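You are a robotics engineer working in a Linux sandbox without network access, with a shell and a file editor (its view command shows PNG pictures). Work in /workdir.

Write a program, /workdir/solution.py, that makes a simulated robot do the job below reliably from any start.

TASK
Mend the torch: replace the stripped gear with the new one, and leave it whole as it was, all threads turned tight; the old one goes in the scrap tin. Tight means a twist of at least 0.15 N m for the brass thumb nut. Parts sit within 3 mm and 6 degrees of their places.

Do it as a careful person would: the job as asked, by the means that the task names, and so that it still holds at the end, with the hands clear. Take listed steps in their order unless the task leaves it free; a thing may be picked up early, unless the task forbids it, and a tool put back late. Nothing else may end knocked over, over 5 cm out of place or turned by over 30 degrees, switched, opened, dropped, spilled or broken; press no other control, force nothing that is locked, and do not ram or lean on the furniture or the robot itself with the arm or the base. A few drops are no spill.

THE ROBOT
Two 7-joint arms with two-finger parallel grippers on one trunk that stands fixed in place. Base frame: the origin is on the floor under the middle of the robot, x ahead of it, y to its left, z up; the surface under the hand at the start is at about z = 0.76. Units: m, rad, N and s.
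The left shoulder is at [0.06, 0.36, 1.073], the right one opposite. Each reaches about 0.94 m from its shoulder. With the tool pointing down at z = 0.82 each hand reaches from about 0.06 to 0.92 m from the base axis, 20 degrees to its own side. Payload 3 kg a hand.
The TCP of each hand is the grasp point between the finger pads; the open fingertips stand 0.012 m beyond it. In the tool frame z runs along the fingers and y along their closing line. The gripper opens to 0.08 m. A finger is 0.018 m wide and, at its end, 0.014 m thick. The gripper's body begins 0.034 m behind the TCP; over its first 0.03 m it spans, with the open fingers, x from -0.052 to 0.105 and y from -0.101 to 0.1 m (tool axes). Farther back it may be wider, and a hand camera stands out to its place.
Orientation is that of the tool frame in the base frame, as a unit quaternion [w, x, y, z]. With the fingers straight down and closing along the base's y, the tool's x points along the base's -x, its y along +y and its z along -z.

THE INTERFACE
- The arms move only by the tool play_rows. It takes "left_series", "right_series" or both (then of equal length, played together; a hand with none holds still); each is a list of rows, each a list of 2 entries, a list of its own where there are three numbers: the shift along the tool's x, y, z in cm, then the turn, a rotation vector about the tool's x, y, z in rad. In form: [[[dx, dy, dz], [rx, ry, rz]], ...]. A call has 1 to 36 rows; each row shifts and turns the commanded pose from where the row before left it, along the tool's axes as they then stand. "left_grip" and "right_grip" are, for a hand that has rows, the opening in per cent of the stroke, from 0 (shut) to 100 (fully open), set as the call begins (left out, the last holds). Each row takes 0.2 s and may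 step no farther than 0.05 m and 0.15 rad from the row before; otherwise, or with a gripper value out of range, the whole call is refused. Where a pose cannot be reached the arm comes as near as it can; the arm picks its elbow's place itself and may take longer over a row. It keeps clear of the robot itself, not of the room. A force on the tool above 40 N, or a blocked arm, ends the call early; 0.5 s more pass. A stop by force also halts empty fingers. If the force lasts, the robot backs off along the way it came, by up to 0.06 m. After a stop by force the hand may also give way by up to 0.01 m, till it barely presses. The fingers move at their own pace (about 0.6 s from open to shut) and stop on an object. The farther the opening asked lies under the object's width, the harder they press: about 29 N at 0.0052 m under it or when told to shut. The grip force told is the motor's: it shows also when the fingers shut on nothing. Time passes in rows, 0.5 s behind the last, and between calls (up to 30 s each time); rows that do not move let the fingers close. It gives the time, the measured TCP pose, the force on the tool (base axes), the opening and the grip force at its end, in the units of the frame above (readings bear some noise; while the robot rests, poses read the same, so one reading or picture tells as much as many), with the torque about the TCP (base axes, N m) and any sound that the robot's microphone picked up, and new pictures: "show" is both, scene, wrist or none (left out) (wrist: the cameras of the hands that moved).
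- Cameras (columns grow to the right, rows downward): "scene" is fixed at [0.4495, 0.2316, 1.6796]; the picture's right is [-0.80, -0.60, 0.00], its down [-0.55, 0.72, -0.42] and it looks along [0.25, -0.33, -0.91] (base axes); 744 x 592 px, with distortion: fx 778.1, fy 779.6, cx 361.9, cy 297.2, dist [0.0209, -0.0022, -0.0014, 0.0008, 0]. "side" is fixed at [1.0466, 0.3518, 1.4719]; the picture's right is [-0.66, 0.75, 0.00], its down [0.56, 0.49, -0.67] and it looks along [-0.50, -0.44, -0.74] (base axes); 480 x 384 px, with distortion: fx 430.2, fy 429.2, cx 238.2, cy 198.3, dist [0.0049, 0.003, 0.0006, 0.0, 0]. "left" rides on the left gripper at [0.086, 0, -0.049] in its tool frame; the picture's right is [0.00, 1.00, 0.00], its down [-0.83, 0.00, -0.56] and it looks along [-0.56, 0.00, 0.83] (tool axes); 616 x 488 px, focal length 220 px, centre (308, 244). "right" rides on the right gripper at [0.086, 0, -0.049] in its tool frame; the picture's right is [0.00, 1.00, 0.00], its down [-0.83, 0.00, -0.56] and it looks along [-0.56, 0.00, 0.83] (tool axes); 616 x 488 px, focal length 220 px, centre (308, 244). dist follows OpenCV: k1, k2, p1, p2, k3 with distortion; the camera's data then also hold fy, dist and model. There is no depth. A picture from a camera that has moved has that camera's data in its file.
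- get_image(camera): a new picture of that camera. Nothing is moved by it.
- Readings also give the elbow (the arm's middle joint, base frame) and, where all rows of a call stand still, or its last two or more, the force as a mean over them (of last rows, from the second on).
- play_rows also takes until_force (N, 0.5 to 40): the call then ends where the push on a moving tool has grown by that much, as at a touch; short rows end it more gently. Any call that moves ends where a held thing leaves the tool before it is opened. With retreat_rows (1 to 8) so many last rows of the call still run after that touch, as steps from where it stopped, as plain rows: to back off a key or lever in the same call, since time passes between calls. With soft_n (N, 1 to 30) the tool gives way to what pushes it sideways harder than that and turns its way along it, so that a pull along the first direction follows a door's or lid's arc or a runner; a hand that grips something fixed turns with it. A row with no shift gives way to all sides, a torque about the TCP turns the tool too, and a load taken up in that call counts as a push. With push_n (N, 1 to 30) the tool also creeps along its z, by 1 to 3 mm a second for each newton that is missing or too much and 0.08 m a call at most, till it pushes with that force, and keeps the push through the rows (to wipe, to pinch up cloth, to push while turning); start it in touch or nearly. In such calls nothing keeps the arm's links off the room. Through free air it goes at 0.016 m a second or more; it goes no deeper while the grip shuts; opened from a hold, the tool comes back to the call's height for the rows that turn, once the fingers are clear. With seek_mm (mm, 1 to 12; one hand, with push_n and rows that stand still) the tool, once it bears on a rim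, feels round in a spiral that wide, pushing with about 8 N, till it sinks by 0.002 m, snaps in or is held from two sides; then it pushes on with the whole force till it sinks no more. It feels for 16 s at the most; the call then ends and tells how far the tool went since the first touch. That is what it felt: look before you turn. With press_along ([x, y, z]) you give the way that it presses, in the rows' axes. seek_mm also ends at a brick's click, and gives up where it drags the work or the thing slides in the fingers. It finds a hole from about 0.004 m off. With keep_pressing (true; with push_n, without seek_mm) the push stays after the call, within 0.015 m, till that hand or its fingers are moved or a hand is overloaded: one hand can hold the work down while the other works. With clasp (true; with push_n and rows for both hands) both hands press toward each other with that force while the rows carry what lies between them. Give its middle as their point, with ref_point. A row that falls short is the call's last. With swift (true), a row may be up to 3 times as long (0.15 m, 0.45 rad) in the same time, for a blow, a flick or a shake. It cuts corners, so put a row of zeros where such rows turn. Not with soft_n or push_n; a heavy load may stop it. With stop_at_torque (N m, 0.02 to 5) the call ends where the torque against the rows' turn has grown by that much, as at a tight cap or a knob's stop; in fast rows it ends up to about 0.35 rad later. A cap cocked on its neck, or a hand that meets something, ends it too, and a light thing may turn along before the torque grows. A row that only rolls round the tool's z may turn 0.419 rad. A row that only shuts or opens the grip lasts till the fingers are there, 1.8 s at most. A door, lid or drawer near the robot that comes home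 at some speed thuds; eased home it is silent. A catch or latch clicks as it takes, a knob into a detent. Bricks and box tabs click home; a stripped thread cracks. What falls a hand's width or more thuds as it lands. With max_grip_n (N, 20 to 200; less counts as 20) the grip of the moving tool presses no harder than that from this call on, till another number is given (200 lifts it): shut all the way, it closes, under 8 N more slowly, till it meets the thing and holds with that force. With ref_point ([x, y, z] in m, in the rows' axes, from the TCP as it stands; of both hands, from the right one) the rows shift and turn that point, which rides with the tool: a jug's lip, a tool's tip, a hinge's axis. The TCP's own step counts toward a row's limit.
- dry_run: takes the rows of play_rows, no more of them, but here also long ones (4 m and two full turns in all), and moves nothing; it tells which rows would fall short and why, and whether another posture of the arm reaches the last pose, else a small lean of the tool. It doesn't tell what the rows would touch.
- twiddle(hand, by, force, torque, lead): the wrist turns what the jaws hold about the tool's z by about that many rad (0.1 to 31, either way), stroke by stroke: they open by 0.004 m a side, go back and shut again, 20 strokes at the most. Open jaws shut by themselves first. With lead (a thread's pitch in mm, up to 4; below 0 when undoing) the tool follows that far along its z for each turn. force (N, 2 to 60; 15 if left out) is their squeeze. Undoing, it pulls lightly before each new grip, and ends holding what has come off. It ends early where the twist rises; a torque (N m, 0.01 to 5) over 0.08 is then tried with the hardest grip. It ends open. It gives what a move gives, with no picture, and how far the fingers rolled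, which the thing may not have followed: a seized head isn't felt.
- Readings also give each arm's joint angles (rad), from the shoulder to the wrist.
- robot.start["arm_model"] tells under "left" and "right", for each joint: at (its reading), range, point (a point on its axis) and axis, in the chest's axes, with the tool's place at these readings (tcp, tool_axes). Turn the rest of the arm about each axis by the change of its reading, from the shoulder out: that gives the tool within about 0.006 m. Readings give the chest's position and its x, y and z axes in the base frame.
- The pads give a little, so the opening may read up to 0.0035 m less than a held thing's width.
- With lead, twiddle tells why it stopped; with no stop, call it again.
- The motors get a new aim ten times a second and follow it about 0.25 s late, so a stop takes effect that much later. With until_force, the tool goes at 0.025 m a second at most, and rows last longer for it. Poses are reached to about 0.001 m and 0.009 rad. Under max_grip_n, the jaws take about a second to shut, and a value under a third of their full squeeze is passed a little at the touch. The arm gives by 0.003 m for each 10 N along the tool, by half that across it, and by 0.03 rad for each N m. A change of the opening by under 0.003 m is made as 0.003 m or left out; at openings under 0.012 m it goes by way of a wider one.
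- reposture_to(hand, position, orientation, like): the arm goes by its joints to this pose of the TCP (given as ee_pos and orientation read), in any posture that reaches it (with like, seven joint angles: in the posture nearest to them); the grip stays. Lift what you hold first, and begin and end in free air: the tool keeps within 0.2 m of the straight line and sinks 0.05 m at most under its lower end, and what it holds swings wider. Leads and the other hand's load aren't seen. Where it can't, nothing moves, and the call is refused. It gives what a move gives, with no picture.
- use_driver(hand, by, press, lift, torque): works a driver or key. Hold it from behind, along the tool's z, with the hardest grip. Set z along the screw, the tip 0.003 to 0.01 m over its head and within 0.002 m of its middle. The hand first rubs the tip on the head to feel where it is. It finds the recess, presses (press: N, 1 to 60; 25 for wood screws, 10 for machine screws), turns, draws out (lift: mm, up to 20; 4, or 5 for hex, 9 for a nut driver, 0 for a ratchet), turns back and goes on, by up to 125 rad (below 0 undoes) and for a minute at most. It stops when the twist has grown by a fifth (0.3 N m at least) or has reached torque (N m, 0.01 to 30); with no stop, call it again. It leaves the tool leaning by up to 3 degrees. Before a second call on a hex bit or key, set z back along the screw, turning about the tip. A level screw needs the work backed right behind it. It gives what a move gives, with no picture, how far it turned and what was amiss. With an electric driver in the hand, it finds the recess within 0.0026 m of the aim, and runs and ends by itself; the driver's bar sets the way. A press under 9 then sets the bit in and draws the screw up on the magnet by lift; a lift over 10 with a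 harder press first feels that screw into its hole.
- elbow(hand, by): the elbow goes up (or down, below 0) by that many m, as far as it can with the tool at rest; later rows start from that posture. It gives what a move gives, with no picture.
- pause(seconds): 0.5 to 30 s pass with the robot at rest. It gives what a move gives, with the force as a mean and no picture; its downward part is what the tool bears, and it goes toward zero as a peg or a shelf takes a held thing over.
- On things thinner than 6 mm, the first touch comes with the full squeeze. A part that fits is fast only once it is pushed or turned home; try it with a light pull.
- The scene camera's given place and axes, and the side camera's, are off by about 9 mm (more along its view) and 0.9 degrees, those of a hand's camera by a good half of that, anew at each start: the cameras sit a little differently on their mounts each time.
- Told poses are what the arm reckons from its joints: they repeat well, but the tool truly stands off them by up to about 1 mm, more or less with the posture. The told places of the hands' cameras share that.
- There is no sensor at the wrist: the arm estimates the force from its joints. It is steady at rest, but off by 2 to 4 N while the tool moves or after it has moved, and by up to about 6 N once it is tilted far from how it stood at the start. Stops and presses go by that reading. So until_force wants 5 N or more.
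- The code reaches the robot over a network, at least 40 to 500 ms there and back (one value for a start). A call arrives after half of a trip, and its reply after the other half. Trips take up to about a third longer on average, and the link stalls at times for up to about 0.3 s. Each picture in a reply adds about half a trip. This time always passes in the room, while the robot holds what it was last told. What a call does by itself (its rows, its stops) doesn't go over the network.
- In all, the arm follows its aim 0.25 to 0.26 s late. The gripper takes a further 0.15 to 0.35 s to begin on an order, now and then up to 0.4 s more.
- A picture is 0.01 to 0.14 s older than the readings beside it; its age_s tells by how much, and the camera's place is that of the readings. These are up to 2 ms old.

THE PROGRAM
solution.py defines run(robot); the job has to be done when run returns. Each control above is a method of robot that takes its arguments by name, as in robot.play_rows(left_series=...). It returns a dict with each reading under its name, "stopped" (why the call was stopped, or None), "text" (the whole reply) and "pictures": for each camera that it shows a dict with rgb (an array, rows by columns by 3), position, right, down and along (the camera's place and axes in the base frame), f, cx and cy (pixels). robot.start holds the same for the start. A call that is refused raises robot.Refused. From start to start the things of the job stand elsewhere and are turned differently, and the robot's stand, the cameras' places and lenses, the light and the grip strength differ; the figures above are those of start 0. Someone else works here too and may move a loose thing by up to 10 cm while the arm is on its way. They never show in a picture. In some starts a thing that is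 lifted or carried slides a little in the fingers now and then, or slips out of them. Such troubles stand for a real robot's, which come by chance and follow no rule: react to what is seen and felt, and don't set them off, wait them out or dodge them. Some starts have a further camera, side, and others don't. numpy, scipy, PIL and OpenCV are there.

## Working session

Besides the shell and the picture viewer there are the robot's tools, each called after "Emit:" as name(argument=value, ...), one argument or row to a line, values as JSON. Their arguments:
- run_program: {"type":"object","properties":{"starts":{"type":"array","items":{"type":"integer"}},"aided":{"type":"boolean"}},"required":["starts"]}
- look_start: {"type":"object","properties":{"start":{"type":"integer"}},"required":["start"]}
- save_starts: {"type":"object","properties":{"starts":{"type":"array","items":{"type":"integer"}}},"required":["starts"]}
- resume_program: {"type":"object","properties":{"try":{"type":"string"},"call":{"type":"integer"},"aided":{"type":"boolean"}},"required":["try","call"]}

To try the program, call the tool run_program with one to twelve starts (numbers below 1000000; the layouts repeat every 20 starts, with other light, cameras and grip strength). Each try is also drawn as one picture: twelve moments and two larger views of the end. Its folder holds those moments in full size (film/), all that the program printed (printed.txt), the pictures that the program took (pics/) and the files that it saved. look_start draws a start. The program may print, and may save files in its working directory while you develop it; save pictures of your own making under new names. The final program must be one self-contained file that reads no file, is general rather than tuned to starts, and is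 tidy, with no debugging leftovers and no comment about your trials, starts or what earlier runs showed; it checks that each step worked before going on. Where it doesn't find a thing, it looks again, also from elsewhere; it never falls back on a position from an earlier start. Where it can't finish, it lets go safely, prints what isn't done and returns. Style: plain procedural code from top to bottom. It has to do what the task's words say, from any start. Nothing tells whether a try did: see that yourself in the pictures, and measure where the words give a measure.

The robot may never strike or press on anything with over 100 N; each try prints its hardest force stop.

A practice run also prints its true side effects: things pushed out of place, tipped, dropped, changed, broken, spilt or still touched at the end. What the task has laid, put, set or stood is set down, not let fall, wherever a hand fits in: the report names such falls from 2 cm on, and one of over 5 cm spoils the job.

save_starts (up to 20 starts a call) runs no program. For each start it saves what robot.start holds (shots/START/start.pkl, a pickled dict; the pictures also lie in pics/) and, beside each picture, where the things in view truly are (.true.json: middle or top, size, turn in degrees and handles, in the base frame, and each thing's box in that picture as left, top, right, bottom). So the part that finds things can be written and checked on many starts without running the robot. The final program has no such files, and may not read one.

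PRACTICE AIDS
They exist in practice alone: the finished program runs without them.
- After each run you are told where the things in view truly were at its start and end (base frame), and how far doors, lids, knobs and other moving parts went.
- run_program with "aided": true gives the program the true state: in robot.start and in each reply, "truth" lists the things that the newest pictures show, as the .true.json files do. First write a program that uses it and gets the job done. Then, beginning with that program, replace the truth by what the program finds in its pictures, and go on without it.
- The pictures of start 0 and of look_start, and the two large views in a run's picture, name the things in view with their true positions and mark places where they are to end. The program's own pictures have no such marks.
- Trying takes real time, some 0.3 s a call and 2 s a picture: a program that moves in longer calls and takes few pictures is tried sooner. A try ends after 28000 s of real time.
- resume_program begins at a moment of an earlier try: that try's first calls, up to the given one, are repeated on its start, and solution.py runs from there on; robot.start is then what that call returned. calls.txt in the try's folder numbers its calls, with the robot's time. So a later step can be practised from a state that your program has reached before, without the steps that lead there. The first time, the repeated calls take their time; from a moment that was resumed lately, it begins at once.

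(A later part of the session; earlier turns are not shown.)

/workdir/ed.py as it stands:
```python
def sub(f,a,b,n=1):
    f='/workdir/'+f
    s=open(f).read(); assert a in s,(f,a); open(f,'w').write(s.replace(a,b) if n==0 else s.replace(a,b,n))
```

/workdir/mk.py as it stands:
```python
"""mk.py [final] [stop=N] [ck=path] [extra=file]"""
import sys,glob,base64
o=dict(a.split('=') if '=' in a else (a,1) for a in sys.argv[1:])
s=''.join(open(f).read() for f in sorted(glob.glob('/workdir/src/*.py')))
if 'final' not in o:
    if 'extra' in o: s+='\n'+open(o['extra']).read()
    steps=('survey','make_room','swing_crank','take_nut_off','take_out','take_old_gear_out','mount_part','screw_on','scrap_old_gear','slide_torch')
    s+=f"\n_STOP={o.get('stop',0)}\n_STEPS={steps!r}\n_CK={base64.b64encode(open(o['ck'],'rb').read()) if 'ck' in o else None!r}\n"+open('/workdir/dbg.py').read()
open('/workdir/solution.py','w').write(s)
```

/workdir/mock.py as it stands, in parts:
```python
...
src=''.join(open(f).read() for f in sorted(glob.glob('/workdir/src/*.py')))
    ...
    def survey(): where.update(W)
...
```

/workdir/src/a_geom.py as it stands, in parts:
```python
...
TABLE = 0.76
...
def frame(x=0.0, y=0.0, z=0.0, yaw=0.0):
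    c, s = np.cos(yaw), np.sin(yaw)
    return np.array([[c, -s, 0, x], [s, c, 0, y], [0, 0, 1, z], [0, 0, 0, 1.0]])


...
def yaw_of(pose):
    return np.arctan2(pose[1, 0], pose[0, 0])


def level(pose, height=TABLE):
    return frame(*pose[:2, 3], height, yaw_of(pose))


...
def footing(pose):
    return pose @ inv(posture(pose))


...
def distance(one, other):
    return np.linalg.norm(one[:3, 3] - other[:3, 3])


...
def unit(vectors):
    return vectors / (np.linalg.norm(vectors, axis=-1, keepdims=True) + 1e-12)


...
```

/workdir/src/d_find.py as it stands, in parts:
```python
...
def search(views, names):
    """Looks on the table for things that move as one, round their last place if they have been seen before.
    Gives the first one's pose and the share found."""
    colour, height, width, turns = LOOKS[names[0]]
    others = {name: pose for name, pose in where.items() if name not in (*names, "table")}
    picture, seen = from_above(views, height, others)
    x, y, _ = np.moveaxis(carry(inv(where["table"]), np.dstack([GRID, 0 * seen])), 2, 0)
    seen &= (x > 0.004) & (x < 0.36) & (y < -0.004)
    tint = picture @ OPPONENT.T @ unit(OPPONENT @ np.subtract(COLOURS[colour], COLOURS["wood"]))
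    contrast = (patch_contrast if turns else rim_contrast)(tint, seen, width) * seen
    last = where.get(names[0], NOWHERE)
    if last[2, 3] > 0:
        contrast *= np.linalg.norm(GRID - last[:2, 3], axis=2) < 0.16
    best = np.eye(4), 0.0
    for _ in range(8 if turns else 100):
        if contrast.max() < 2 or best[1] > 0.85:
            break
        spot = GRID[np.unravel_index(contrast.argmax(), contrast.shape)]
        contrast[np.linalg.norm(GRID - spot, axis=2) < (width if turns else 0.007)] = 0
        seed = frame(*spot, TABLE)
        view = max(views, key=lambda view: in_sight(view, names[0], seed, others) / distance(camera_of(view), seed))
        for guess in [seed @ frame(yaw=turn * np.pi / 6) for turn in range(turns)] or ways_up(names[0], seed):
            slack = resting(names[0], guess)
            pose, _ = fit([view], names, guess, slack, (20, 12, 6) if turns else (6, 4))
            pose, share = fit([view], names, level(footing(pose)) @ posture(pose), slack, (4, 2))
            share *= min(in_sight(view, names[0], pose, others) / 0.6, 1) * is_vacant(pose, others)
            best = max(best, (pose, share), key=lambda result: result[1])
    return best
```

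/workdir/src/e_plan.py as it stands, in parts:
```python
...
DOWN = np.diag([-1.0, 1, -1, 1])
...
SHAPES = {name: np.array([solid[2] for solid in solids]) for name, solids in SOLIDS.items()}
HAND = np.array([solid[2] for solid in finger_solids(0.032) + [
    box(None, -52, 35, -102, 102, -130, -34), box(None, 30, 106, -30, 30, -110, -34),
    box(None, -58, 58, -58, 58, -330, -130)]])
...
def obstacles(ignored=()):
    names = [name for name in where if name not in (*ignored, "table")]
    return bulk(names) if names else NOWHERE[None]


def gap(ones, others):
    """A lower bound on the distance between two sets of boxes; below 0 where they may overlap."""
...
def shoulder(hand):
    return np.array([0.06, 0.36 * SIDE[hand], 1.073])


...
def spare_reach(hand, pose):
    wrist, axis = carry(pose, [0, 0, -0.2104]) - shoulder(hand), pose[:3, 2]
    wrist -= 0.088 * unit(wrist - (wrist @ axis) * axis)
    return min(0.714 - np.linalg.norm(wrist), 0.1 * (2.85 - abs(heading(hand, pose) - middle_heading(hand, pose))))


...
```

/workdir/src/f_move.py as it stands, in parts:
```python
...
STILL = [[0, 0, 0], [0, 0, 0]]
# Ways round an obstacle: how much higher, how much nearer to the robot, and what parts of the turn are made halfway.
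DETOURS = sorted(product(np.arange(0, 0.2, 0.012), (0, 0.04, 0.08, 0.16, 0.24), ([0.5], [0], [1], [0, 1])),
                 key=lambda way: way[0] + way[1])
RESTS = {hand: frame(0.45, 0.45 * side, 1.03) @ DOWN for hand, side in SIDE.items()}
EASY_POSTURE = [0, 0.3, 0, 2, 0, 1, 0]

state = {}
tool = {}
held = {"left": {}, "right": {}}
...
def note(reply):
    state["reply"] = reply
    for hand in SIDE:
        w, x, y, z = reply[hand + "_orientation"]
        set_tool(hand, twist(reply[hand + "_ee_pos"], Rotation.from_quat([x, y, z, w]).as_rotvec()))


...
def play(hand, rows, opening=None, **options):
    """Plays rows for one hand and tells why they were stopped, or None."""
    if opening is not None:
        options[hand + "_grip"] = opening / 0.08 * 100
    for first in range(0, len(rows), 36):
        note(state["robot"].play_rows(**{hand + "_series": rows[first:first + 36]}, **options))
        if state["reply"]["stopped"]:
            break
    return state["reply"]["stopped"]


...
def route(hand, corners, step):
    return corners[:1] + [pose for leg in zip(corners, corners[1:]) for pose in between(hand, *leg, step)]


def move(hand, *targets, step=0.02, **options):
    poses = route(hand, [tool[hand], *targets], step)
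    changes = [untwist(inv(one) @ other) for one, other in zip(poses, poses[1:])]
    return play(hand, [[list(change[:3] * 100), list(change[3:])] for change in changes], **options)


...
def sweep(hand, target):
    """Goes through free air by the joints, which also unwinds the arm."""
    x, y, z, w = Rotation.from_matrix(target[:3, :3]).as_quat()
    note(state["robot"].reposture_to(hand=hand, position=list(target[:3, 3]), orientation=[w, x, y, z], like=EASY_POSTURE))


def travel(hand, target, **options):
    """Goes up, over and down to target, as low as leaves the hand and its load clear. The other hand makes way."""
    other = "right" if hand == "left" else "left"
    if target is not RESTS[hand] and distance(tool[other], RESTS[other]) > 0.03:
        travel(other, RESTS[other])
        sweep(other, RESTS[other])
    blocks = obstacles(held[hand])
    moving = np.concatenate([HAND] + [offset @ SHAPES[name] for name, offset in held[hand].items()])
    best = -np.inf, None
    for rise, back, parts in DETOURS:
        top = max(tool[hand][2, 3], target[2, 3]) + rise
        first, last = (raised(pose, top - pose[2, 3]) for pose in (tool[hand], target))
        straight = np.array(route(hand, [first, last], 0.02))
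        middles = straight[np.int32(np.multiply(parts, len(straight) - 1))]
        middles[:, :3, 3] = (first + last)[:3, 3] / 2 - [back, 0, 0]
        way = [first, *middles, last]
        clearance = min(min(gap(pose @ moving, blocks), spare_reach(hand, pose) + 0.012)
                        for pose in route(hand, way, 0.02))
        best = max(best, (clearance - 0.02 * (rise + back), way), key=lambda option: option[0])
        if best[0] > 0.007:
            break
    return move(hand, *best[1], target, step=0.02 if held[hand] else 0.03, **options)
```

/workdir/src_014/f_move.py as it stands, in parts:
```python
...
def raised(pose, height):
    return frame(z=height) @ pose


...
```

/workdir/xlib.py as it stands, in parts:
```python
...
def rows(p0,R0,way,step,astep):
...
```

View /workdir/runs/036_start81/film.png

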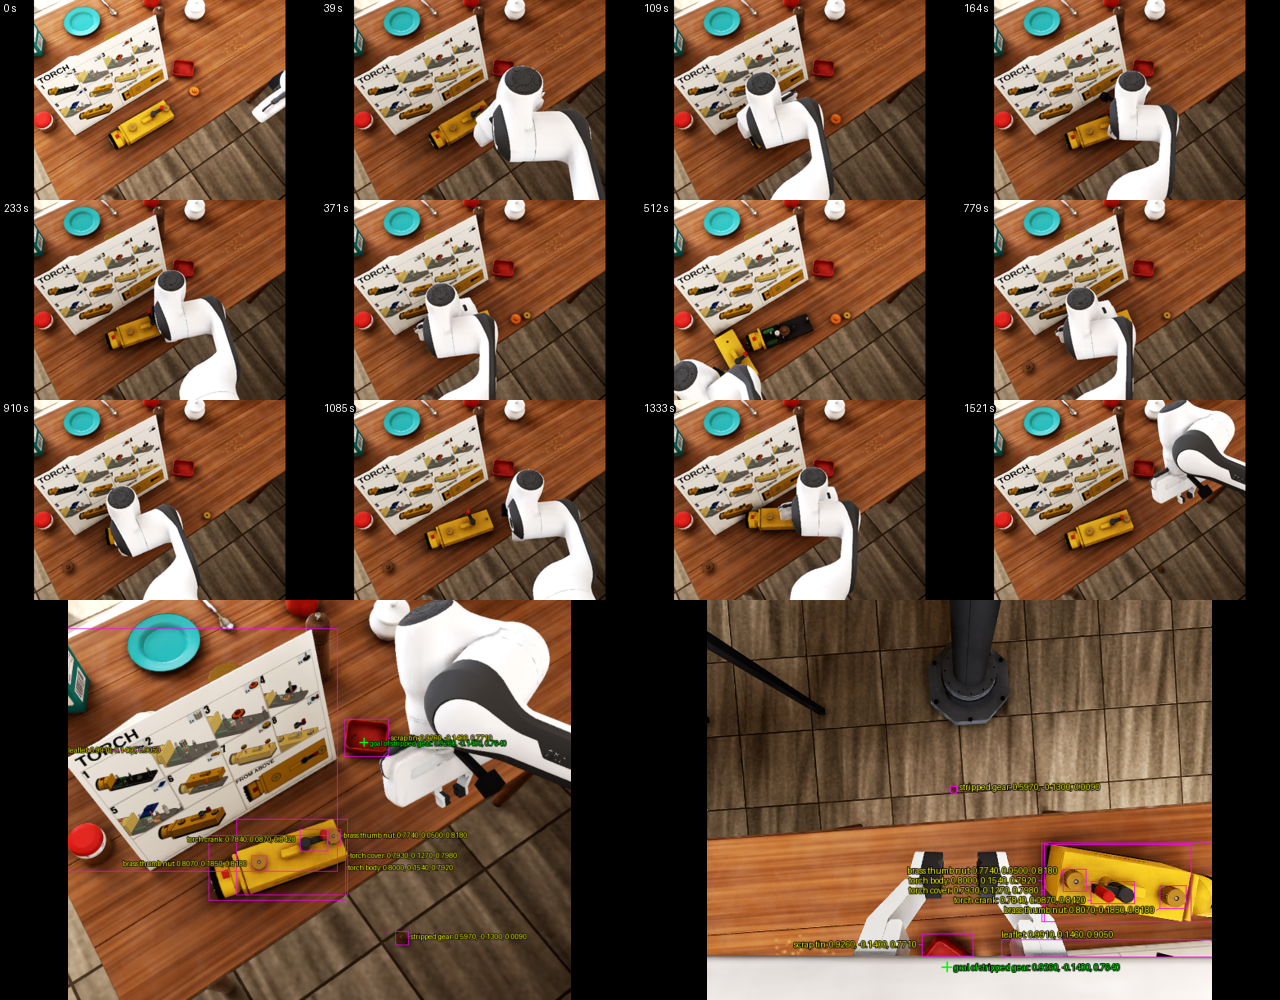

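```bash
cd /workdir && tail -30 runs/036_start81/calls.txt | cut -c1-260; grep "^ *#7\(36\|39\|41\|43\|53\|56\)" runs/036_start81/log.txt | cut -c100-900
```

```text
728 1448.5 s play_rows
729 1450.2 s play_rows
730 1452.6 s play_rows
731 1454.3 s play_rows
732 1456.1 s play_rows
733 1457.0 s play_rows
734 1469.7 s play_rows
735 1470.6 s play_rows
736 1471.5 s play_rows
737 1472.6 s play_rows
738 1477.8 s play_rows
739 1479.3 s play_rows
740 1482.5 s play_rows
741 1484.0 s play_rows
742 1487.6 s play_rows
743 1488.5 s play_rows
744 1492.4 s play_rows
745 1493.3 s play_rows
746 1499.5 s play_rows
747 1500.4 s play_rows
748 1502.0 s play_rows
749 1502.9 s play_rows
750 1504.8 s play_rows
751 1506.4 s play_rows
752 1511.2 s play_rows
753 1512.1 s play_rows
754 1514.5 s play_rows
755 1516.1 s play_rows
756 1517.4 s play_rows
757 1521.1 s play_rows
q=[ 0.2  1.4  0.3  0.5 -0.   2.   0.4]  ['right hand out of reach, approached as far as the arm can: row 1 (row 1: the arm is stretched; short by 0.001 m and 0.105 rad)']
0 q=[ 0.2  1.2  0.3  0.5 -0.   2.1  0.5]  ['right hand out of reach, approached as far as the arm can: row 6 (row 6: the arm is stretched; short by 0.01 m and 0.0 rad)']
.1 q=[0.2 1.2 0.3 0.5 0.  2.1 0.5]  ['right hand out of reach, approached as far as the arm can: row 2 (row 2: the arm is stretched; short by 0.008 m and 0.0 rad)']
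7 q=[0.2 1.2 0.3 0.5 0.  2.1 0.5]  ['right hand out of reach, approached as far as the arm can: row 1 (row 1: the arm is stretched; short by 0.01 m and 0.0 rad)']
 q=[ 0.2  1.2  0.5  0.4 -0.2  2.1  0.5]  ['right hand out of reach, approached as far as the arm can: row 3 (row 3: the arm is stretched; short by 0.016 m and 0.035 rad)']
7 w=0.0108 g=17.3 q=[ 0.2  1.2  0.3  0.5 -0.   2.   0.5]  ['right hand out of reach, approached as far as the arm can: row 4 (row 4: the arm is stretched; short by 0.005 m and 0.0 rad)']
```

```bash
cd /workdir && grep -c "out of reach" runs/03[45]_*/log.txt runs/028_*/log.txt; cat mock.py | head -120; cat mockall.sh
```

```text
runs/034_start62/log.txt:0
runs/035_start71/log.txt:0
runs/035_start72/log.txt:0
runs/035_start73/log.txt:0
runs/035_start74/log.txt:0
runs/035_start75/log.txt:0
runs/035_start76/log.txt:0
runs/035_start77/log.txt:0
runs/035_start78/log.txt:0
runs/035_start79/log.txt:0
runs/035_start80/log.txt:0
runs/035_start81/log.txt:7
runs/035_start82/log.txt:0
runs/028_start52/log.txt:0
runs/028_start60/log.txt:0
runs/028_start61/log.txt:0
runs/028_start62/log.txt:0
runs/028_start63/log.txt:0
runs/028_start64/log.txt:0
runs/028_start65/log.txt:0
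runs/028_start66/log.txt:0
runs/028_start67/log.txt:0
runs/028_start68/log.txt:0
runs/028_start69/log.txt:0
runs/028_start70/log.txt:0
"""kinematic mock: perfect vision, checks reach / clearance along every row"""
import sys,glob,pickle,time
src=''.join(open(f).read() for f in sorted(glob.glob('/workdir/src/*.py')))
def trial(W,verbose=False,tag=''):
    G={}; exec(compile(src,'solution','exec'),G); np=G['np']; globals().update({k:G[k] for k in('frame','twist','inv','gap','yaw_of')})
    where,tool,held=G['where'],G['tool'],G['held']; out=[]; wd={'left':.03,'right':.03}; S={'worst':(1,''),'reach':(1,''),'calls':0,'rows':0,'looks':0,'top':0}; stack=[]
    def survey(): where.update(W)
    def play(hand,rows,opening=None,**o):
        S['calls']+=1; S['rows']+=len(rows)
        if opening is not None: wd[hand]=opening
        for sh,tu in rows:
            assert np.linalg.norm(sh)<=5 and (np.linalg.norm(tu)<=.15 or (np.linalg.norm(sh)+abs(tu[0])+abs(tu[1])==0 and abs(tu[2])<=.419)),(sh,tu)
            G['set_tool'](hand,tool[hand]@twist(np.array(sh)/100,tu))
            r=G['spare_reach'](hand,tool[hand]); S['reach']=min(S['reach'],(r,'/'.join(stack)))
            if held[hand]: S['top']=max(S['top'],min(where[n][2,3] for n in held[hand])-.76)
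            for n in where:
                if n in held[hand] or n=='table': continue
                g=gap(tool[hand]@(G['HAND'] if 'travel' in stack or n=='leaflet' else G['HAND'][6:]),G['bulk']([n]))
                if held[hand] and 'travel' in stack: g=min(g,gap(G['bulk'](held[hand]),G['bulk']([n])))
                if n not in G['torch'] or 'travel' in stack or g<.002: S['worst']=min(S['worst'],(g,n+' '+'/'.join(stack)))
        if 'stop_at_torque' in o and abs(rows[0][1][2])<.1: return 'torque'
    def look(hand): S['looks']+=1; return {'opening':wd[hand]}
    def shut_on(hand,name): wd[hand]=G['GRIPS'][name][3]*1e-3; S['calls']+=1; return True
    G.update(sweep=lambda h,t:G['set_tool'](h,t),survey=survey,play=play,look=look,shut_on=shut_on,width=lambda h:wd[h],note=lambda r:None,fit=lambda v,n,g,*a:(where['body']@G['SEATS'][n[0]] if n[0] in G['torch'] and n[0]!='crank' else where[n[0]],1.),print=lambda *a:out.append(' '.join(map(str,a))))
    G['drags_torch']=lambda nut,way,most,**o: not any(x.startswith('unscrew') for x in stack)
    pp=lambda T:f"({T[0,3]:.3f},{T[1,3]:.3f},{np.degrees(yaw_of(T)):.0f})"
    def wrapf(n):
        f=G[n]
        def g(*a,**k):
            stack.append(n+''.join(':'+x for x in a if isinstance(x,str))); t=time.time()
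            try: r=f(*a,**k)
            finally: stack.pop()
            if n=='free_spot' and 'later_spots' not in stack: out.append(f"{a[0][0]}:{a[1]}{pp(r[1]) if r[1] is not None else None}{r[0]*1e3:.0f}"+(f"/{time.time()-t:.0f}s" if time.time()-t>2 else ''))
            if n=='best_torch_place': out.append('shift'+str(((r-where['body'])[:2,3]*1e3).round())+'%.0fdeg '%np.degrees(yaw_of(inv(where['body'])@r))+'%.0f'%(1e3*min(G['room']('left',p,G['obstacles'](G['torch']+['new gear'])) for p in G['work_poses'](r)[:8])))
            if n=='stroke_limits' and a[0] not in S: S[a[0]]=1; out.append('%.1f'%(r[1]-r[0]))
            if n=='put_in_tin': out.append('TIN %s %.0f'%(a[0][0],1e3*G['tin_goal'](*a)[0]))
            if n=='grasp' and (a[0]=='right' or len(a)>3 and a[3]): out.append(f'[{a[0]} {a[1]} {a[3]}]')
            return r
        G[n]=g
    for n in('travel','free_spot','best_torch_place','stroke_limits','grasp','set_down','insert','unscrew','tighten','lift','slide_torch','swing_crank','bring_near','scrap_old_gear','later_spots','put_in_tin'): wrapf(n)
    tool.update(G['RESTS'])
    class R: start=None; Refused=KeyboardInterrupt
    t=time.time(); G['run'](R)
    print(tag,' '.join(out),f"\n     gap {S['worst'][0]*1e3:.0f} {S['worst'][1]}; reach {S['reach'][0]*1e3:.0f} {S['reach'][1]}; calls {S['calls']} looks {S['looks']} rows {S['rows']} top {S['top']:.3f} {time.time()-t:.0f}s",flush=True)
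if __name__=='__main__':
    L=pickle.load(open('layouts.pkl','rb'))
    for s in sys.argv[1:] or L: trial(L[int(s)],tag=str(s))
export OMP_NUM_THREADS=1; (python3 mock.py 0 1 2 3 4 5 6 7 8 9 > /tmp/m1 2>&1 & python3 mock.py 10 11 12 13 14 15 16 17 18 19 > /tmp/m2 2>&1; wait); cat /tmp/m1 /tmp/m2 | sed 's/l://g; s/0\.\([0-9][0-9][0-9]\)/\1/g; s/ nut//g; s/ gear//g; s/grasp:left://g'
```

```bash
cd /workdir && python3 - <<'EOF'
from ed import sub
sub('src/f_move.py', '''    """Plays rows for one hand and tells why they were stopped, or None."""
    if opening is not None:
        options[hand + "_grip"] = opening / 0.08 * 100
    for first in range(0, len(rows), 36):
        note(state["robot"].play_rows(**{hand + "_series": rows[first:first + 36]}, **options))
        if state["reply"]["stopped"]:
            break
    return state["reply"]["stopped"]
''', '''    """Plays rows for one hand and tells why they ended early, or None."""
    if opening is not None:
        options[hand + "_grip"] = opening / 0.08 * 100
    for first in range(0, len(rows), 36):
        reply = state["robot"].play_rows(**{hand + "_series": rows[first:first + 36]}, **options)
        note(reply)
        if reply["stopped"] or TOO_FAR in reply["text"]:
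            return reply["stopped"] or TOO_FAR
    return None
''')
sub('src/f_move.py', '''EASY_POSTURE = [0, 0.3, 0, 2, 0, 1, 0]
''', '''EASY_POSTURE = [0, 0.3, 0, 2, 0, 1, 0]
TOO_FAR = "out of reach"
''')
s=open('src/f_move.py').read()
i=s.index('def travel(')
s=s[:i]+'''def clear_way(hand, target):
    """The corners of a way up, over and down to target, as low as leaves the hand and its load clear."""
    blocks = obstacles(held[hand])
    moving = np.concatenate([HAND] + [offset @ SHAPES[name] for name, offset in held[hand].items()])
    best = -np.inf, None
    for rise, back, parts in DETOURS:
        top = max(tool[hand][2, 3], target[2, 3]) + rise
        first, last = (raised(pose, top - pose[2, 3]) for pose in (tool[hand], target))
        straight = np.array(route(hand, [first, last], 0.02))
        middles = straight[np.int32(np.multiply(parts, len(straight) - 1))]
        if len(parts) > 1:
            middles = np.array([level(pose @ DOWN) @ DOWN for pose in middles])
        middles[:, :3, 3] = (first + last)[:3, 3] / 2 - [back, 0, 0]
        way = [first, *middles, last]
        clearance = min(min(gap(pose @ moving, blocks), spare_reach(hand, pose) + 0.012)
                        for pose in route(hand, way, 0.02))
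        best = max(best, (clearance - 0.02 * (rise + back), way), key=lambda option: option[0])
        if best[0] > 0.007:
            break
    return best[1] + [target]


def travel(hand, target, **options):
    """Takes a hand to target, by way of its resting place if the arm gets stuck. The other hand makes way first."""
    other = "right" if hand == "left" else "left"
    if target is not RESTS[hand] and distance(tool[other], RESTS[other]) > 0.03:
        travel(other, RESTS[other])
        sweep(other, RESTS[other])
    step = 0.02 if held[hand] else 0.03
    trouble = move(hand, *clear_way(hand, target), step=step, **options)
    if trouble == TOO_FAR and distance(tool[hand], target) > 0.02:
        move(hand, frame(*0.12 * unit(shoulder(hand)[:2] - tool[hand][:2, 3]), 0.08) @ tool[hand])
        sweep(hand, RESTS[hand])
        trouble = move(hand, *clear_way(hand, target), step=step)
    return trouble
'''
open('src/f_move.py','w').write(s)
sub('src/f_move.py', '''# Ways round an obstacle: how much higher, how much nearer to the robot, and what parts of the turn are made halfway.
''', '''# Ways round an obstacle: how much higher, how much nearer to the robot, and what parts of the turn are made halfway.
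# Where the whole turn is made there, the hand stands upright for it.
''')
sub('src/d_find.py', '''        seed = frame(*spot, TABLE)
''', '''        seed = frame(*spot, TABLE, yaw_of(footing(last)))
''')
EOF
grep -n "yaw_of(footing(last))" src/d_find.py; grep "^ck" runs/036_start81/log.txt
```

```text
172:        seed = frame(*spot, TABLE, yaw_of(footing(last)))
ck16 screw_on tail nut call 687 t=1341 real=1648
ck17 slide_torch  call 696 t=1361 real=1670
ck18 swing_crank  call 710 t=1387 real=1700
```

```bash
cd /workdir && python3 mk.py ck=runs/036_start81/ck18.pkl
```

```text
(no output)
```

Emit:
resume_program(
  try="036_start81",
  call=710,
)

```text
start 81: the program ran to its end; ended at 1496 s after 38 calls; force stops 0; side effects: none; picture: runs/037_start81/film.png
truly, at the start (base frame, m): torch body middle [0.812, 0.137, 0.792], turned -92.0 degrees; new gear middle [0.822, -0.119, 0.769], turned -92.0 degrees; torch cover middle [0.811, 0.11, 0.798], turned -92.0 degrees; brass thumb nut middle [0.813, 0.169, 0.818], turned -92.0 degrees; brass thumb nut middle [0.808, 0.03, 0.818], turned -92.0 degrees; torch crank middle [0.809, 0.068, 0.842], turned -92.0 degrees; scrap top [0.926, -0.14, 0.764], turned 49.0 degrees
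truly, at the end (base frame, m): torch body middle [0.8, 0.154, 0.792], turned -104.0 degrees; big black gear middle [0.787, 0.101, 0.808], turned -7.0 degrees; torch cover middle [0.794, 0.127, 0.798], turned -104.0 degrees; brass thumb nut middle [0.808, 0.185, 0.818], turned -43.0 degrees; brass thumb nut middle [0.726, -0.154, 0.767], turned 47.0 degrees; torch crank middle [0.803, 0.099, 0.842], turned -7.0 degrees; stripped gear middle [0.921, -0.142, 0.773], turned -67.0 degrees; scrap top [0.926, -0.14, 0.764], turned 49.0 degrees
truly, parts that move: dial turns from 0 (shut) to 355 (open) degrees: 0 at the start, 0 to 0 on the way, 0 at the end
Done.
```

```bash
cd /workdir && grep -v "EXTRA" runs/037_start81/log.txt | cut -c1-160 | tail -52
```

```text
    < set_down True 17s
  > grasp right old gear 4.4506 -0.7000
    #723 [1427] l n=28   (449.5 450.5 1028.6 y0.1) F=[0.5, 0.2, -1.5] Tz=-0.02 w=0.0241 g=0.0 q=[ 1.9  0.7 -2.2  2.6  0.6  1.1 -0.7]  
    #724 [1432] l n=1 sweep (450.2 449.9 1029.6 y-0.1) q=[-0.2 -0.4 -0.   2.6 -0.   0.9 -0.2] 
    #725 [1438] r n=26 0.024  (745.3 -39.0 832.3 y-74.8 T40) F=[1.9, -2.3, 0.3] Tz=0.23 w=0.0243 g=0.1 q=[0.1 1.  0.3 1.2 0.6 1.  1.2]  
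    > find right old gear
      fit@726 old gear q=0.00 (743.2 -31.9 760.0 y30.1) d=[ 0.  0.  0.  0.  0. -0.] 
      fit@726 old gear q=0.00 (743.2 -31.9 760.0 y30.1) d=[ 0.  0.  0.  0.  0. -0.] 
      > search [view] [old gear]
      < search [(726.3 -33.4 760.0 y30.1), 0.4545] 4s
      #727 [1447] r n=19   (712.2 -32.9 1000.4 y-0.0) F=[-1.0, -2.0, 1.5] Tz=0.04 w=0.0243 g=0.1 q=[ 0.3  0.7  0.2  1.3 -0.1  1.2  0.5]  
      > search [view] [old gear]
      < search [(745.7 -33.2 760.0 y30.1), 1.0000] 0s
      #729 [1453] r n=19   (745.6 -37.7 832.4 y-74.7 T40) F=[1.5, -2.1, 1.3] Tz=0.13 w=0.0243 g=0.0 q=[0.1 1.  0.3 1.2 0.6 1.  1.2]  
    < find True 13s
    #730 [1454] r n=3   (747.3 -41.0 812.9 y-75.1 T40) F=[0.9, -0.5, 1.4] Tz=0.25 w=0.0243 g=0.2  
    #731 [1456] r n=8  {'until_force': 7} (748.1 -40.8 783.3 y-75.1 T40) F=[1.2, -1.2, 0.5] Tz=0.14 w=0.0243 g=0.1  
    #732 [1459] r n=1 0 {'max_grip_n': 20} (748.5 -41.3 784.1 y-74.7 T40) F=[2.4, -2.0, 0.6] Tz=0.15 w=0.0111 g=19.7  
  < grasp True 33s
  > lift right old gear
    #733 [1460] r n=5   (748.6 -41.0 803.8 y-74.7 T40) F=[0.3, -2.7, -1.9] Tz=-0.11 w=0.0111 g=19.8  
    look@734 held old gear  w=0.0111
    fit@734 old gear q=0.73 (746.1 -32.6 781.8 y30.1) d=[ 0.  -0.   1.8  0.2  1.5 -0. ] 
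  < lift True 3s
  > put_in_tin right 4.4506 -0.7000
    #736 [1474] r n=51   (917.0 -141.8 835.3 y-179.7 T39) F=[1.2, -0.6, 0.5] Tz=-0.15 w=0.0106 g=18.4 q=[ 0.1  1.3  0.3  0.9 -0.8  0.4 -2.4]  
    look@737 held old gear  w=0.0106
    fit@737 old gear q=0.84 (925.5 -140.9 811.0 y-75.3) d=[ 0.   0.  -2.  -0.2  3.3 -0. ] 
    > find right tin
      look@738 held old gear  w=0.0106
      fit@738 tin q=0.91 (926.5 -139.9 760.4 y48.9) d=[-3.8  3.5  0.4  0.6 -0.5 -9.8] 
      fit@738 tin q=0.92 (926.5 -139.9 760.4 y48.8) d=[ -3.8   3.5   0.4   0.7  -0.3 -10. ] 
    < find True 1s
    > set_down right old gear (920.7 -141.4 764.0 y-75.0)
      #739 [1477] r n=4   (912.3 -142.3 819.1 y-179.6 T40) F=[0.2, -1.7, 1.4] Tz=0.07 w=0.0106 g=18.3  
      look@740 held old gear  w=0.0106
      fit@740 old gear q=0.80 (920.8 -141.4 792.0 y-74.7) d=[ 0.   0.  -2.  -0.2  3.4  0. ] 
      #741 [1481] r n=8  {'until_force': 7} (912.0 -141.9 788.3 y-179.0 T40) F=[-0.1, -1.8, 2.4] Tz=0.07 w=0.0106 g=18.8  
      #742 [1482] r n=1 0.024  (912.0 -141.9 788.2 y-179.0 T40) F=[-0.3, -1.9, 2.1] Tz=0.08 w=0.0236 g=0.1  
      #743 [1484] r n=5   (912.0 -141.7 838.2 y-179.0 T40) F=[-0.2, -1.2, 0.7] Tz=-0.05 w=0.0236 g=0.1  
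    < set_down True 7s
    fit@744 old gear q=0.68 (920.9 -142.2 764.0 y-74.7) d=[ 0.7  0.1 -0.  -0.  -0.   0. ] 
  < put_in_tin True 20s
< scrap_old_gear None 87s
ck19 scrap_old_gear  call 744 t=1485 real=317
> slide_torch (793.2 126.1 759.9 y-103.7) 0.0150
< slide_torch None 0s
ck20 slide_torch  call 744 t=1485 real=317
#745 [1486] l n=1 0.032100000000000004  (450.0 449.8 1029.9 y-0.1) F=[1.6, -0.9, -2.8] Tz=-0.11 w=0.0321 g=0.1  
#746 [1488] l n=4   (450.0 449.8 1029.9 y-0.1) F=[1.5, -1.0, -3.0] Tz=-0.12 w=0.0321 g=0.0  
#747 [1489] r n=1 0.0316  (912.0 -141.7 838.3 y-179.0 T40) F=[0.2, -1.3, 1.0] Tz=-0.06 w=0.0316 g=0.1  
#748 [1496] r n=34   (448.1 -448.1 1028.6 y-0.0) F=[0.4, -0.2, -0.5] Tz=0.06 w=0.0316 g=0.0 q=[-0.2 -0.4 -0.   2.6  0.   0.9 -0.2]  
```

```bash
cd /workdir && python3 mk.py ck=runs/035_start75/ck6.pkl
```

```text
(no output)
```

Emit:
resume_program(
  try="035_start75",
  call=223,
)

```text
start 75: the program ran to its end; ended at 1498 s after 487 calls; force stops 0; side effects: none; picture: runs/038_start75/film.png
truly, at the start (base frame, m): torch body middle [0.791, 0.158, 0.792], turned -95.0 degrees; new gear middle [0.704, 0.106, 0.769], turned 151.0 degrees; torch cover middle [0.789, 0.131, 0.798], turned -95.0 degrees; brass thumb nut middle [0.794, 0.191, 0.818], turned -95.0 degrees; brass thumb nut middle [0.782, 0.052, 0.818], turned -95.0 degrees; torch crank middle [0.785, 0.089, 0.842], turned -95.0 degrees; scrap top [0.842, -0.078, 0.764], turned 18.0 degrees; scrap tin middle [0.842, -0.078, 0.771], turned 18.0 degrees; leaflet middle [0.94, 0.203, 0.905], turned -92.0 degrees
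truly, at the end (base frame, m): torch body middle [0.766, 0.159, 0.792], turned -95.0 degrees; new gear middle [0.764, 0.142, 0.781], turned 63.0 degrees; torch cover middle [0.764, 0.132, 0.798], turned -95.0 degrees; brass thumb nut middle [0.768, 0.192, 0.818], turned 139.0 degrees; brass thumb nut middle [0.757, 0.053, 0.818], turned 144.0 degrees; torch crank middle [0.76, 0.091, 0.842], turned -95.0 degrees; stripped gear middle [0.838, -0.08, 0.773], turned 0.0 degrees; scrap top [0.842, -0.078, 0.764], turned 18.0 degrees
truly, parts that move: dial turns from 0 (shut) to 355 (open) degrees: 0 at the start, 0 to 0 on the way, 0 at the end
Done.
```

```bash
cd /workdir && grep -v "EXTRA" runs/038_start75/log.txt | cut -c1-160 | head -42; grep -c "STOP" runs/038_start75/log.txt; grep "STOP" runs/038_start75/log.txt | cut -c1-90
```

```text
> take_out cover
  > park cover (766.7 132.9 759.9 y-88.2) [arr, arr, arr]
    > pick cover
      > grasp left cover
        #224 [521] l n=15 0.028  (766.5 136.1 875.4 y-88.4) F=[-0.1, 0.6, 0.7] Tz=0.06 w=0.028 g=0.1 q=[ 0.3  0.8 -0.   1.3  0.   1.  -1.2]  
        > find left cover
          fit@225 body q=0.89 (767.6 132.3 760.3 y-88.2) d=[ 0.6  0.9  0.3  0.8 -7.4 -0. ] 
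          fit@225 body q=0.89 (767.6 132.3 760.3 y-88.2) d=[ 0.6  0.9  0.3  0.9 -7.4 -0. ] 
        < find True 1s
        #226 [524] l n=3   (767.4 137.1 856.7 y-88.2) F=[0.1, -0.7, 1.7] Tz=0.03 w=0.028 g=0.0  
        #227 [526] l n=8  {'until_force': 7} (767.8 137.0 827.2 y-88.2) F=[-2.4, -2.2, 0.9] Tz=0.01 w=0.028 g=0.1  
        #228 [528] l n=1 0 {'max_grip_n': 36} (767.7 137.2 827.2 y-88.2) F=[-2.0, -1.2, 1.9] Tz=-0.01 w=0.0134 g=35.1  
      < grasp True 9s
      > lift left cover
        #229 [531] l n=14   (767.5 137.1 865.7 y-88.2) F=[-0.1, -1.5, 0.6] Tz=-0.09 w=0.0048 g=0.1 q=[ 0.3  0.8 -0.   1.3  0.   1.  -1.2] STOP: stopped in row 9
        look@230 held cover  w=0.0
        #231 [534] l n=1 0.028  (767.5 137.1 865.7 y-88.2) F=[-0.2, -2.0, 0.4] Tz=-0.05 w=0.028 g=0.0  
        > find left cover
          > search_fallen left [cover, crank]
            #232 [535] l n=2   (767.2 137.1 895.2 y-88.2) F=[0.7, 0.3, -0.6] Tz=-0.09 w=0.028 g=0.0  
            #234 [538] l n=4   (696.8 137.6 915.9 y-88.2) F=[-0.2, -2.6, -1.0] Tz=0.04 w=0.028 g=0.1  
          < search_fallen [(768.0 130.5 771.6 y-88.2), 0.9322] 4s
        < find False 4s
      < lift False 10s
      > grasp left cover
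        #236 [542] l n=7 0.028  (767.6 136.0 875.7 y-88.2) F=[-1.2, -1.1, -0.3] Tz=-0.13 w=0.028 g=0.0  
        > find left cover
          fit@237 body q=0.86 (767.5 132.6 760.4 y-88.1) d=[-0.3 -0.   0.4  0.8 -5.3  0.2] 
          fit@237 body q=0.85 (767.5 132.6 760.4 y-88.1) d=[-0.3 -0.   0.4  1.1 -5.   0.4] 
        < find True 2s
        #238 [546] l n=3   (767.5 135.8 856.1 y-88.2) F=[0.0, -2.2, -0.2] Tz=-0.05 w=0.028 g=0.0  
        #239 [548] l n=8  {'until_force': 7} (768.1 135.2 826.6 y-88.2) F=[2.0, -2.2, -0.4] Tz=-0.12 w=0.028 g=0.0  
        #240 [551] l n=1 0 {'max_grip_n': 36} (768.0 135.3 827.0 y-88.2) F=[1.2, -2.1, -0.4] Tz=-0.13 w=0.0134 g=33.5  
      < grasp True 8s
      > lift left cover
        #241 [554] l n=13   (767.6 135.3 892.0 y-88.2) F=[1.2, -0.4, -3.8] Tz=-0.16 w=0.0134 g=33.8 q=[ 0.3  0.8  0.   1.3 -0.   1.  -1.2]  
        look@242 held cover  w=0.0134
        fit@242 cover q=0.90 (768.5 131.3 836.4 y-88.1) d=[-0.9  0.2  0.1  1.6  5.6  0.9] 
      < lift True 8s
    > free_spot left cover (766.7 132.9 759.9 y-88.2)
    < free_spot [0.0100, (754.1 339.7 760.0 y0.0)] 1s
    > set_down left cover (754.1 339.7 760.0 y0.0)
2
        #229 [531] l n=14   (767.5 137.1 865.7 y-88.2) F=[-0.1, -1.5, 0.6] Tz=-0.09 w=0.00
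      #269 [622] l n=9  {'until_force': 7} (723.4 -60.2 782.4 y-89.7) F=[-1.1, -0.2, 0.9] 
```

```bash
cd /workdir && time bash mockall.sh | cut -c1-330
```

```text
0 shift[-18.   0.]-11deg 26 4.6 tail(718,297,60)10/2s 4.6 head(763,297,0)10/2s cover(703,217,0)10 bridge(657,-123,-90)10 old(658,297,-60)10/2s [left old -0.3] TIN l 15 Done. 
     gap 4 crank cover; reach 16 scrap_old_gear/put_in_tin:left/set_down:left:old; calls 343 looks 114 rows 2231 top 114 26s
1 shift[-36.   9.]-0deg 39 r:new(728,-049,-120)9/3s [right new -0.1] 4.6 tail(713,-089,60)3/2s 4.6 head(790,411,90)4/2s cover(805,331,180)10 bridge(745,431,-30)8 old(835,451,-120)10/3s old(728,-049,0)10 [right old -0.7] TIN r 11 Done. 
     gap 4 crank cover; reach -4 scrap_old_gear/put_in_tin:right/traveright; calls 364 looks 120 rows 2575 top 114 32s
2 shift[0. 0.]-0deg 37 4.6 tail(594,-020,60)9 4.6 head(610,440,60)10 cover(640,360,-120)10 bridge(624,020,-120)10 TIN l 20 Done. 
     gap 4 leaflet new; reach 38 set_down:left:tail; calls 320 looks 107 rows 2018 top 092 15s
3 shift[0. 0.]-0deg 22 4.6 tail(579,-081,60)8 4.6 head(714,419,60)10/2s cover(639,419,-90)10 bridge(609,-021,-60)10 TIN l 16 Done. 
     gap 4 crank cover; reach 16 put_in_tin:left/set_down:left:old; calls 320 looks 107 rows 2060 top 260 22s
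4 shift[-36.   0.]-0deg 23 new(639,-132,-90)10 [left new -0.3] 4.6 tail(579,-111,60)9 4.6 head(640,328,60)10/2s cover(640,248,0)2 bridge(699,-072,0)8 old(609,-192,-120)10 [right old 0.0] TIN r 20 Done. 
     gap 4 crank cover; reach 17 bring_near:new/new/traveleft; calls 354 looks 117 rows 2341 top 092 21s
5 shift[-45.   0.]0deg 42 4.6 tail(580,-112,30)10 4.6 head(702,348,0)10 cover(657,288,-60)9 bridge(640,-092,-60)10 TIN l 18 Done. 
     gap 4 crank cover; reach 20 put_in_tin:left/set_down:left:old/traveleft; calls 334 looks 111 rows 2113 top 092 12s
6 shift[0. 0.]0deg 48 4.6 tail(628,048,60)10 4.6 head(763,047,0)10/2s cover(705,428,180)10 bridge(689,068,-120)10 TIN l 17 Done. 
     gap 4 crank cover; reach 17 put_in_tin:left/set_down:left:old; calls 320 looks 107 rows 2013 top 111 14s
7 shift[-18.   0.]0deg 34 4.6 tail(699,117,0)9 4.6 head(699,057,0)10/3s cover(654,497,180)4/2s bridge(714,257,0)7 TIN l 20 Done. 
     gap 4 crank cover; reach 28 set_down:left:cover/traveleft; calls 334 looks 111 rows 2126 top 111 21s
8 shift[-9.  0.]0deg 26 4.6 tail(706,056,30)10 4.6 head(781,496,90)10 cover(706,136,0)8 bridge(631,256,0)10 old(661,-084,-90)10 [right old 0.0] TIN r 20 Done. 
     gap 4 crank cover; reach 49 traveright; calls 337 looks 112 rows 2209 top 092 15s
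9 shift[-18.   0.]-0deg 24 new(694,-022,-150)10 4.6 tail(739,418,60)10 4.6 head(754,458,60)10 cover(754,338,180)9 bridge(679,138,180)9 old(694,-102,-90)10 [right old 0.0] TIN r 8 Done. 
     gap 4 crank cover; reach -7 slide_torch/head/traveleft/traveright; calls 354 looks 117 rows 2357 top 104 16s
10 shift[-27.   9.]-11deg 51 new(668,048,150)10 [left new -0.3] 4.6 tail(608,088,60)9 4.6 head(743,388,90)10 cover(668,368,-60)10 bridge(728,228,0)9 TIN l 8 Done. 
     gap 3 leaflet head/traveleft; reach 7 put_in_tin:left/set_down:left:old; calls 343 looks 114 rows 2162 top 099 14s
11 shift[-27.   0.]-11deg 33 new(653,-032,-120)10 [left new -0.3] 4.6 tail(593,-032,30)10 4.6 head(638,408,60)10/2s cover(653,328,0)9 bridge(578,068,0)10 old(668,-112,-90)10 [right old 0.0] TIN r 20 Done. 
     gap 4 crank cover; reach 27 set_down:left:old; calls 354 looks 117 rows 2291 top 092 18s
12 shift[0. 0.]-0deg 38 r:new(629,-051,180)10 [right new 0.1] 4.6 tail(614,-131,0)7 4.6 head(733,369,90)6/2s cover(703,309,180)6 bridge(734,-031,0)10 TIN l 12 Done. 
     gap 4 crank cover; reach 12 put_in_tin:left/set_down:left:old; calls 330 looks 110 rows 2166 top 092 21s
13 shift[0. 0.]-0deg 47 4.6 tail(594,-030,60)10 4.6 head(640,430,60)10/3s cover(655,350,180)10 bridge(699,110,0)9 TIN l 20 Done. 
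     gap 4 crank cover; reach 35 put_in_tin:left/set_down:left:old; calls 320 looks 107 rows 2066 top 092 16s
14 shift[0. 0.]0deg 55 new(765,080,-60)10 [left new -0.5] 4.6 tail(750,520,60)10 4.6 head(810,520,90)10 cover(795,440,180)10 bridge(750,020,-90)9 old(735,-040,-90)10 [right old -0.6] TIN r 14 Done. 
     gap 4 crank cover; reach 13 set_down:left:old; calls 339 looks 113 rows 2246 top 104 16s
15 shift[-27.   0.]0deg 24 new(680,110,150)8 4.6 tail(665,-070,0)7 4.6 head(755,410,60)10 cover(755,330,0)9 bridge(710,-010,-90)9 old(710,-070,180)8 [right old -0.2] TIN r 12 Done. 
     gap 4 crank cover; reach 4 slide_torch/head/traveleft/traveright; calls 354 looks 117 rows 2307 top 092 16s
16 shift[-9.  0.]11deg 22 r:new(735,-040,30)10 [right new -0.4] 4.6 tail(675,-000,30)10 4.6 head(705,400,60)10 cover(750,340,-150)10 bridge(690,120,180)10 old(690,-100,-90)10 [right old 0.0] TIN r 20 Done. 
     gap 4 crank cover; reach 12 slide_torch/head/traveleft/traveright; calls 355 looks 117 rows 2346 top 092 14s
17 shift[-36.  27.]0deg 18 r:new(635,-072,-90)9 [right new 0.0] 4.6 tail(604,408,0)9 4.6 head(574,368,-90)10 cover(605,-212,-90)10 bridge(619,008,0)7 old(575,-052,-120)7 [right old 0.0] TIN r 20 Done. 
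     gap 4 crank cover; reach 13 cover; calls 355 looks 117 rows 2400 top 111 17s
18 shift[0. 0.]-0deg 38 r:new(685,-090,-90)10 [right new 0.0] 4.6 tail(685,170,-30)7 4.6 head(775,390,60)9/2s cover(760,270,180)10 bridge(715,350,-90)10 old(820,350,-120)10/3s old(685,-110,0)10 [right old 0.0] TIN r 14 Done. 
     gap 4 crank cover; reach -2 traveright; calls 349 looks 116 rows 2356 top 114 31s
19 shift[-18.   0.]-0deg 28 new(746,-020,30)10 [left new -0.2] 4.6 tail(776,020,60)4 4.6 head(716,-080,0)7/2s cover(791,480,180)3 bridge(731,120,180)7 TIN l 5 Done. 
     gap 4 crank cover; reach 4 set_down:left:tail; calls 343 looks 114 rows 2221 top 104 19s
real	3m14.449s
user	6m13.093s
sys	0m0.233s
```

```bash
cd /workdir && sed 's|if held\[hand\]: S\[.top.\]=max(S\[.top.\],min(where\[n\]\[2,3\] for n in held\[hand\])-.76)|if held[hand] and min(where[n][2,3] for n in held[hand])-.76>.12 and S.get("last")!=stack[:]: S["last"]=stack[:]; out.append("HIGH "+"/".join(stack)+str(list(held[hand]))+pp(tool[hand]@G["DOWN"]))|' mock.py > mock2.py && OMP_NUM_THREADS=1 python3 mock2.py 3; python3 - <<'EOF'
import pickle,numpy as np
L=pickle.load(open('layouts.pkl','rb'))
for k,v in L[3].items(): print(k,v[:3,3].round(3),round(np.degrees(np.arctan2(v[1,0],v[0,0]))))
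EOF
```

```text
3 shift[0. 0.]-0deg 22 4.6 l:tail nut(0.579,-0.081,60)8 4.6 l:head nut(0.714,0.419,60)10 HIGH set_down:left:head nut/travel:left['head nut'](0.647,0.206,71) l:cover(0.639,0.419,-90)10 l:bridge(0.609,-0.021,-60)10 TIN l 16 Done. 
     gap 4 crank grasp:left:cover; reach 16 put_in_tin:left/set_down:left:old gear; calls 320 looks 107 rows 2060 top 0.000 18s
table [0.534 0.549 0.76 ] 0
leaflet [0.749 0.106 0.764] 2
body [0.635 0.148 0.76 ] -102
old gear [0.637 0.157 0.772] -102
bridge [0.64  0.171 0.791] -102
cover [0.635 0.148 0.772] -102
crank [0.629 0.122 0.772] -102
head nut [0.647 0.206 0.811] -102
tail nut [0.618 0.07  0.811] -102
tin [ 0.684 -0.121  0.76 ] -79
new gear [0.686 0.003 0.76 ] -155
```

```bash
cd /workdir && cat > /tmp/p.py <<'EOF'
s=open('/workdir/mock.py').read()
s=s.replace("G={}; exec(compile(src,","G={}; exec(compile(src.replace('        if best[0] > 0.007:','        LOG.append((round(rise,3),back,parts,round(clearance*1e3,1)))\\n        if best[0] > 0.007:').replace('    return best[1] + [target]','    if len(LOG)>60: REPORT(hand,LOG,best,target)\\n    LOG.clear()\\n    return best[1] + [target]'),")
s=s.replace("    def survey():","    G['LOG']=[]; G['REPORT']=lambda h,L,b,t:print(tag,'/'.join(stack),list(held[h]),len(L),'first',L[0],'best',max(L,key=lambda l:l[3]/1e3-.02*(l[0]+l[1])),'low',max([l for l in L if l[0]<.04],key=lambda l:l[3]/1e3-.02*(l[0]+l[1])))\n    def survey():")
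s=s.replace("    print(tag,' '.join(out)","    if 0: print(tag,' '.join(out)")
open('/workdir/mock2.py','w').write(s)
EOF
python3 /tmp/p.py; export OMP_NUM_THREADS=1; (python3 mock2.py 0 1 2 3 4 5 6 7 8 9 > /tmp/m1 2>&1 & python3 mock2.py 10 11 12 13 14 15 16 17 18 19 > /tmp/m2 2>&1; wait); cat /tmp/m1 /tmp/m2 | sed 's/np.float64//g' | cut -c1-260
```

```text
3 set_down:left:head nut/travel:left ['head nut'] 137 first ((0.0), 0, [0.5], (-26.4)) best ((0.168), 0, [0.5], (17.6)) low ((0.0), 0.16, [1], (3.4))
3 grasp:left:cover/travel:left [] 121 first ((0.0), 0, [0.5], (-19.0)) best ((0.156), 0, [0.5], (12.6)) low ((0.036), 0.08, [0.5], (-3.8))
9 slide_torch/grasp:left:head nut/travel:left/travel:right [] 340 first ((0.0), 0, [0.5], (5.0)) best ((0.0), 0, [0.5], (5.0)) low ((0.0), 0, [0.5], (5.0))
```

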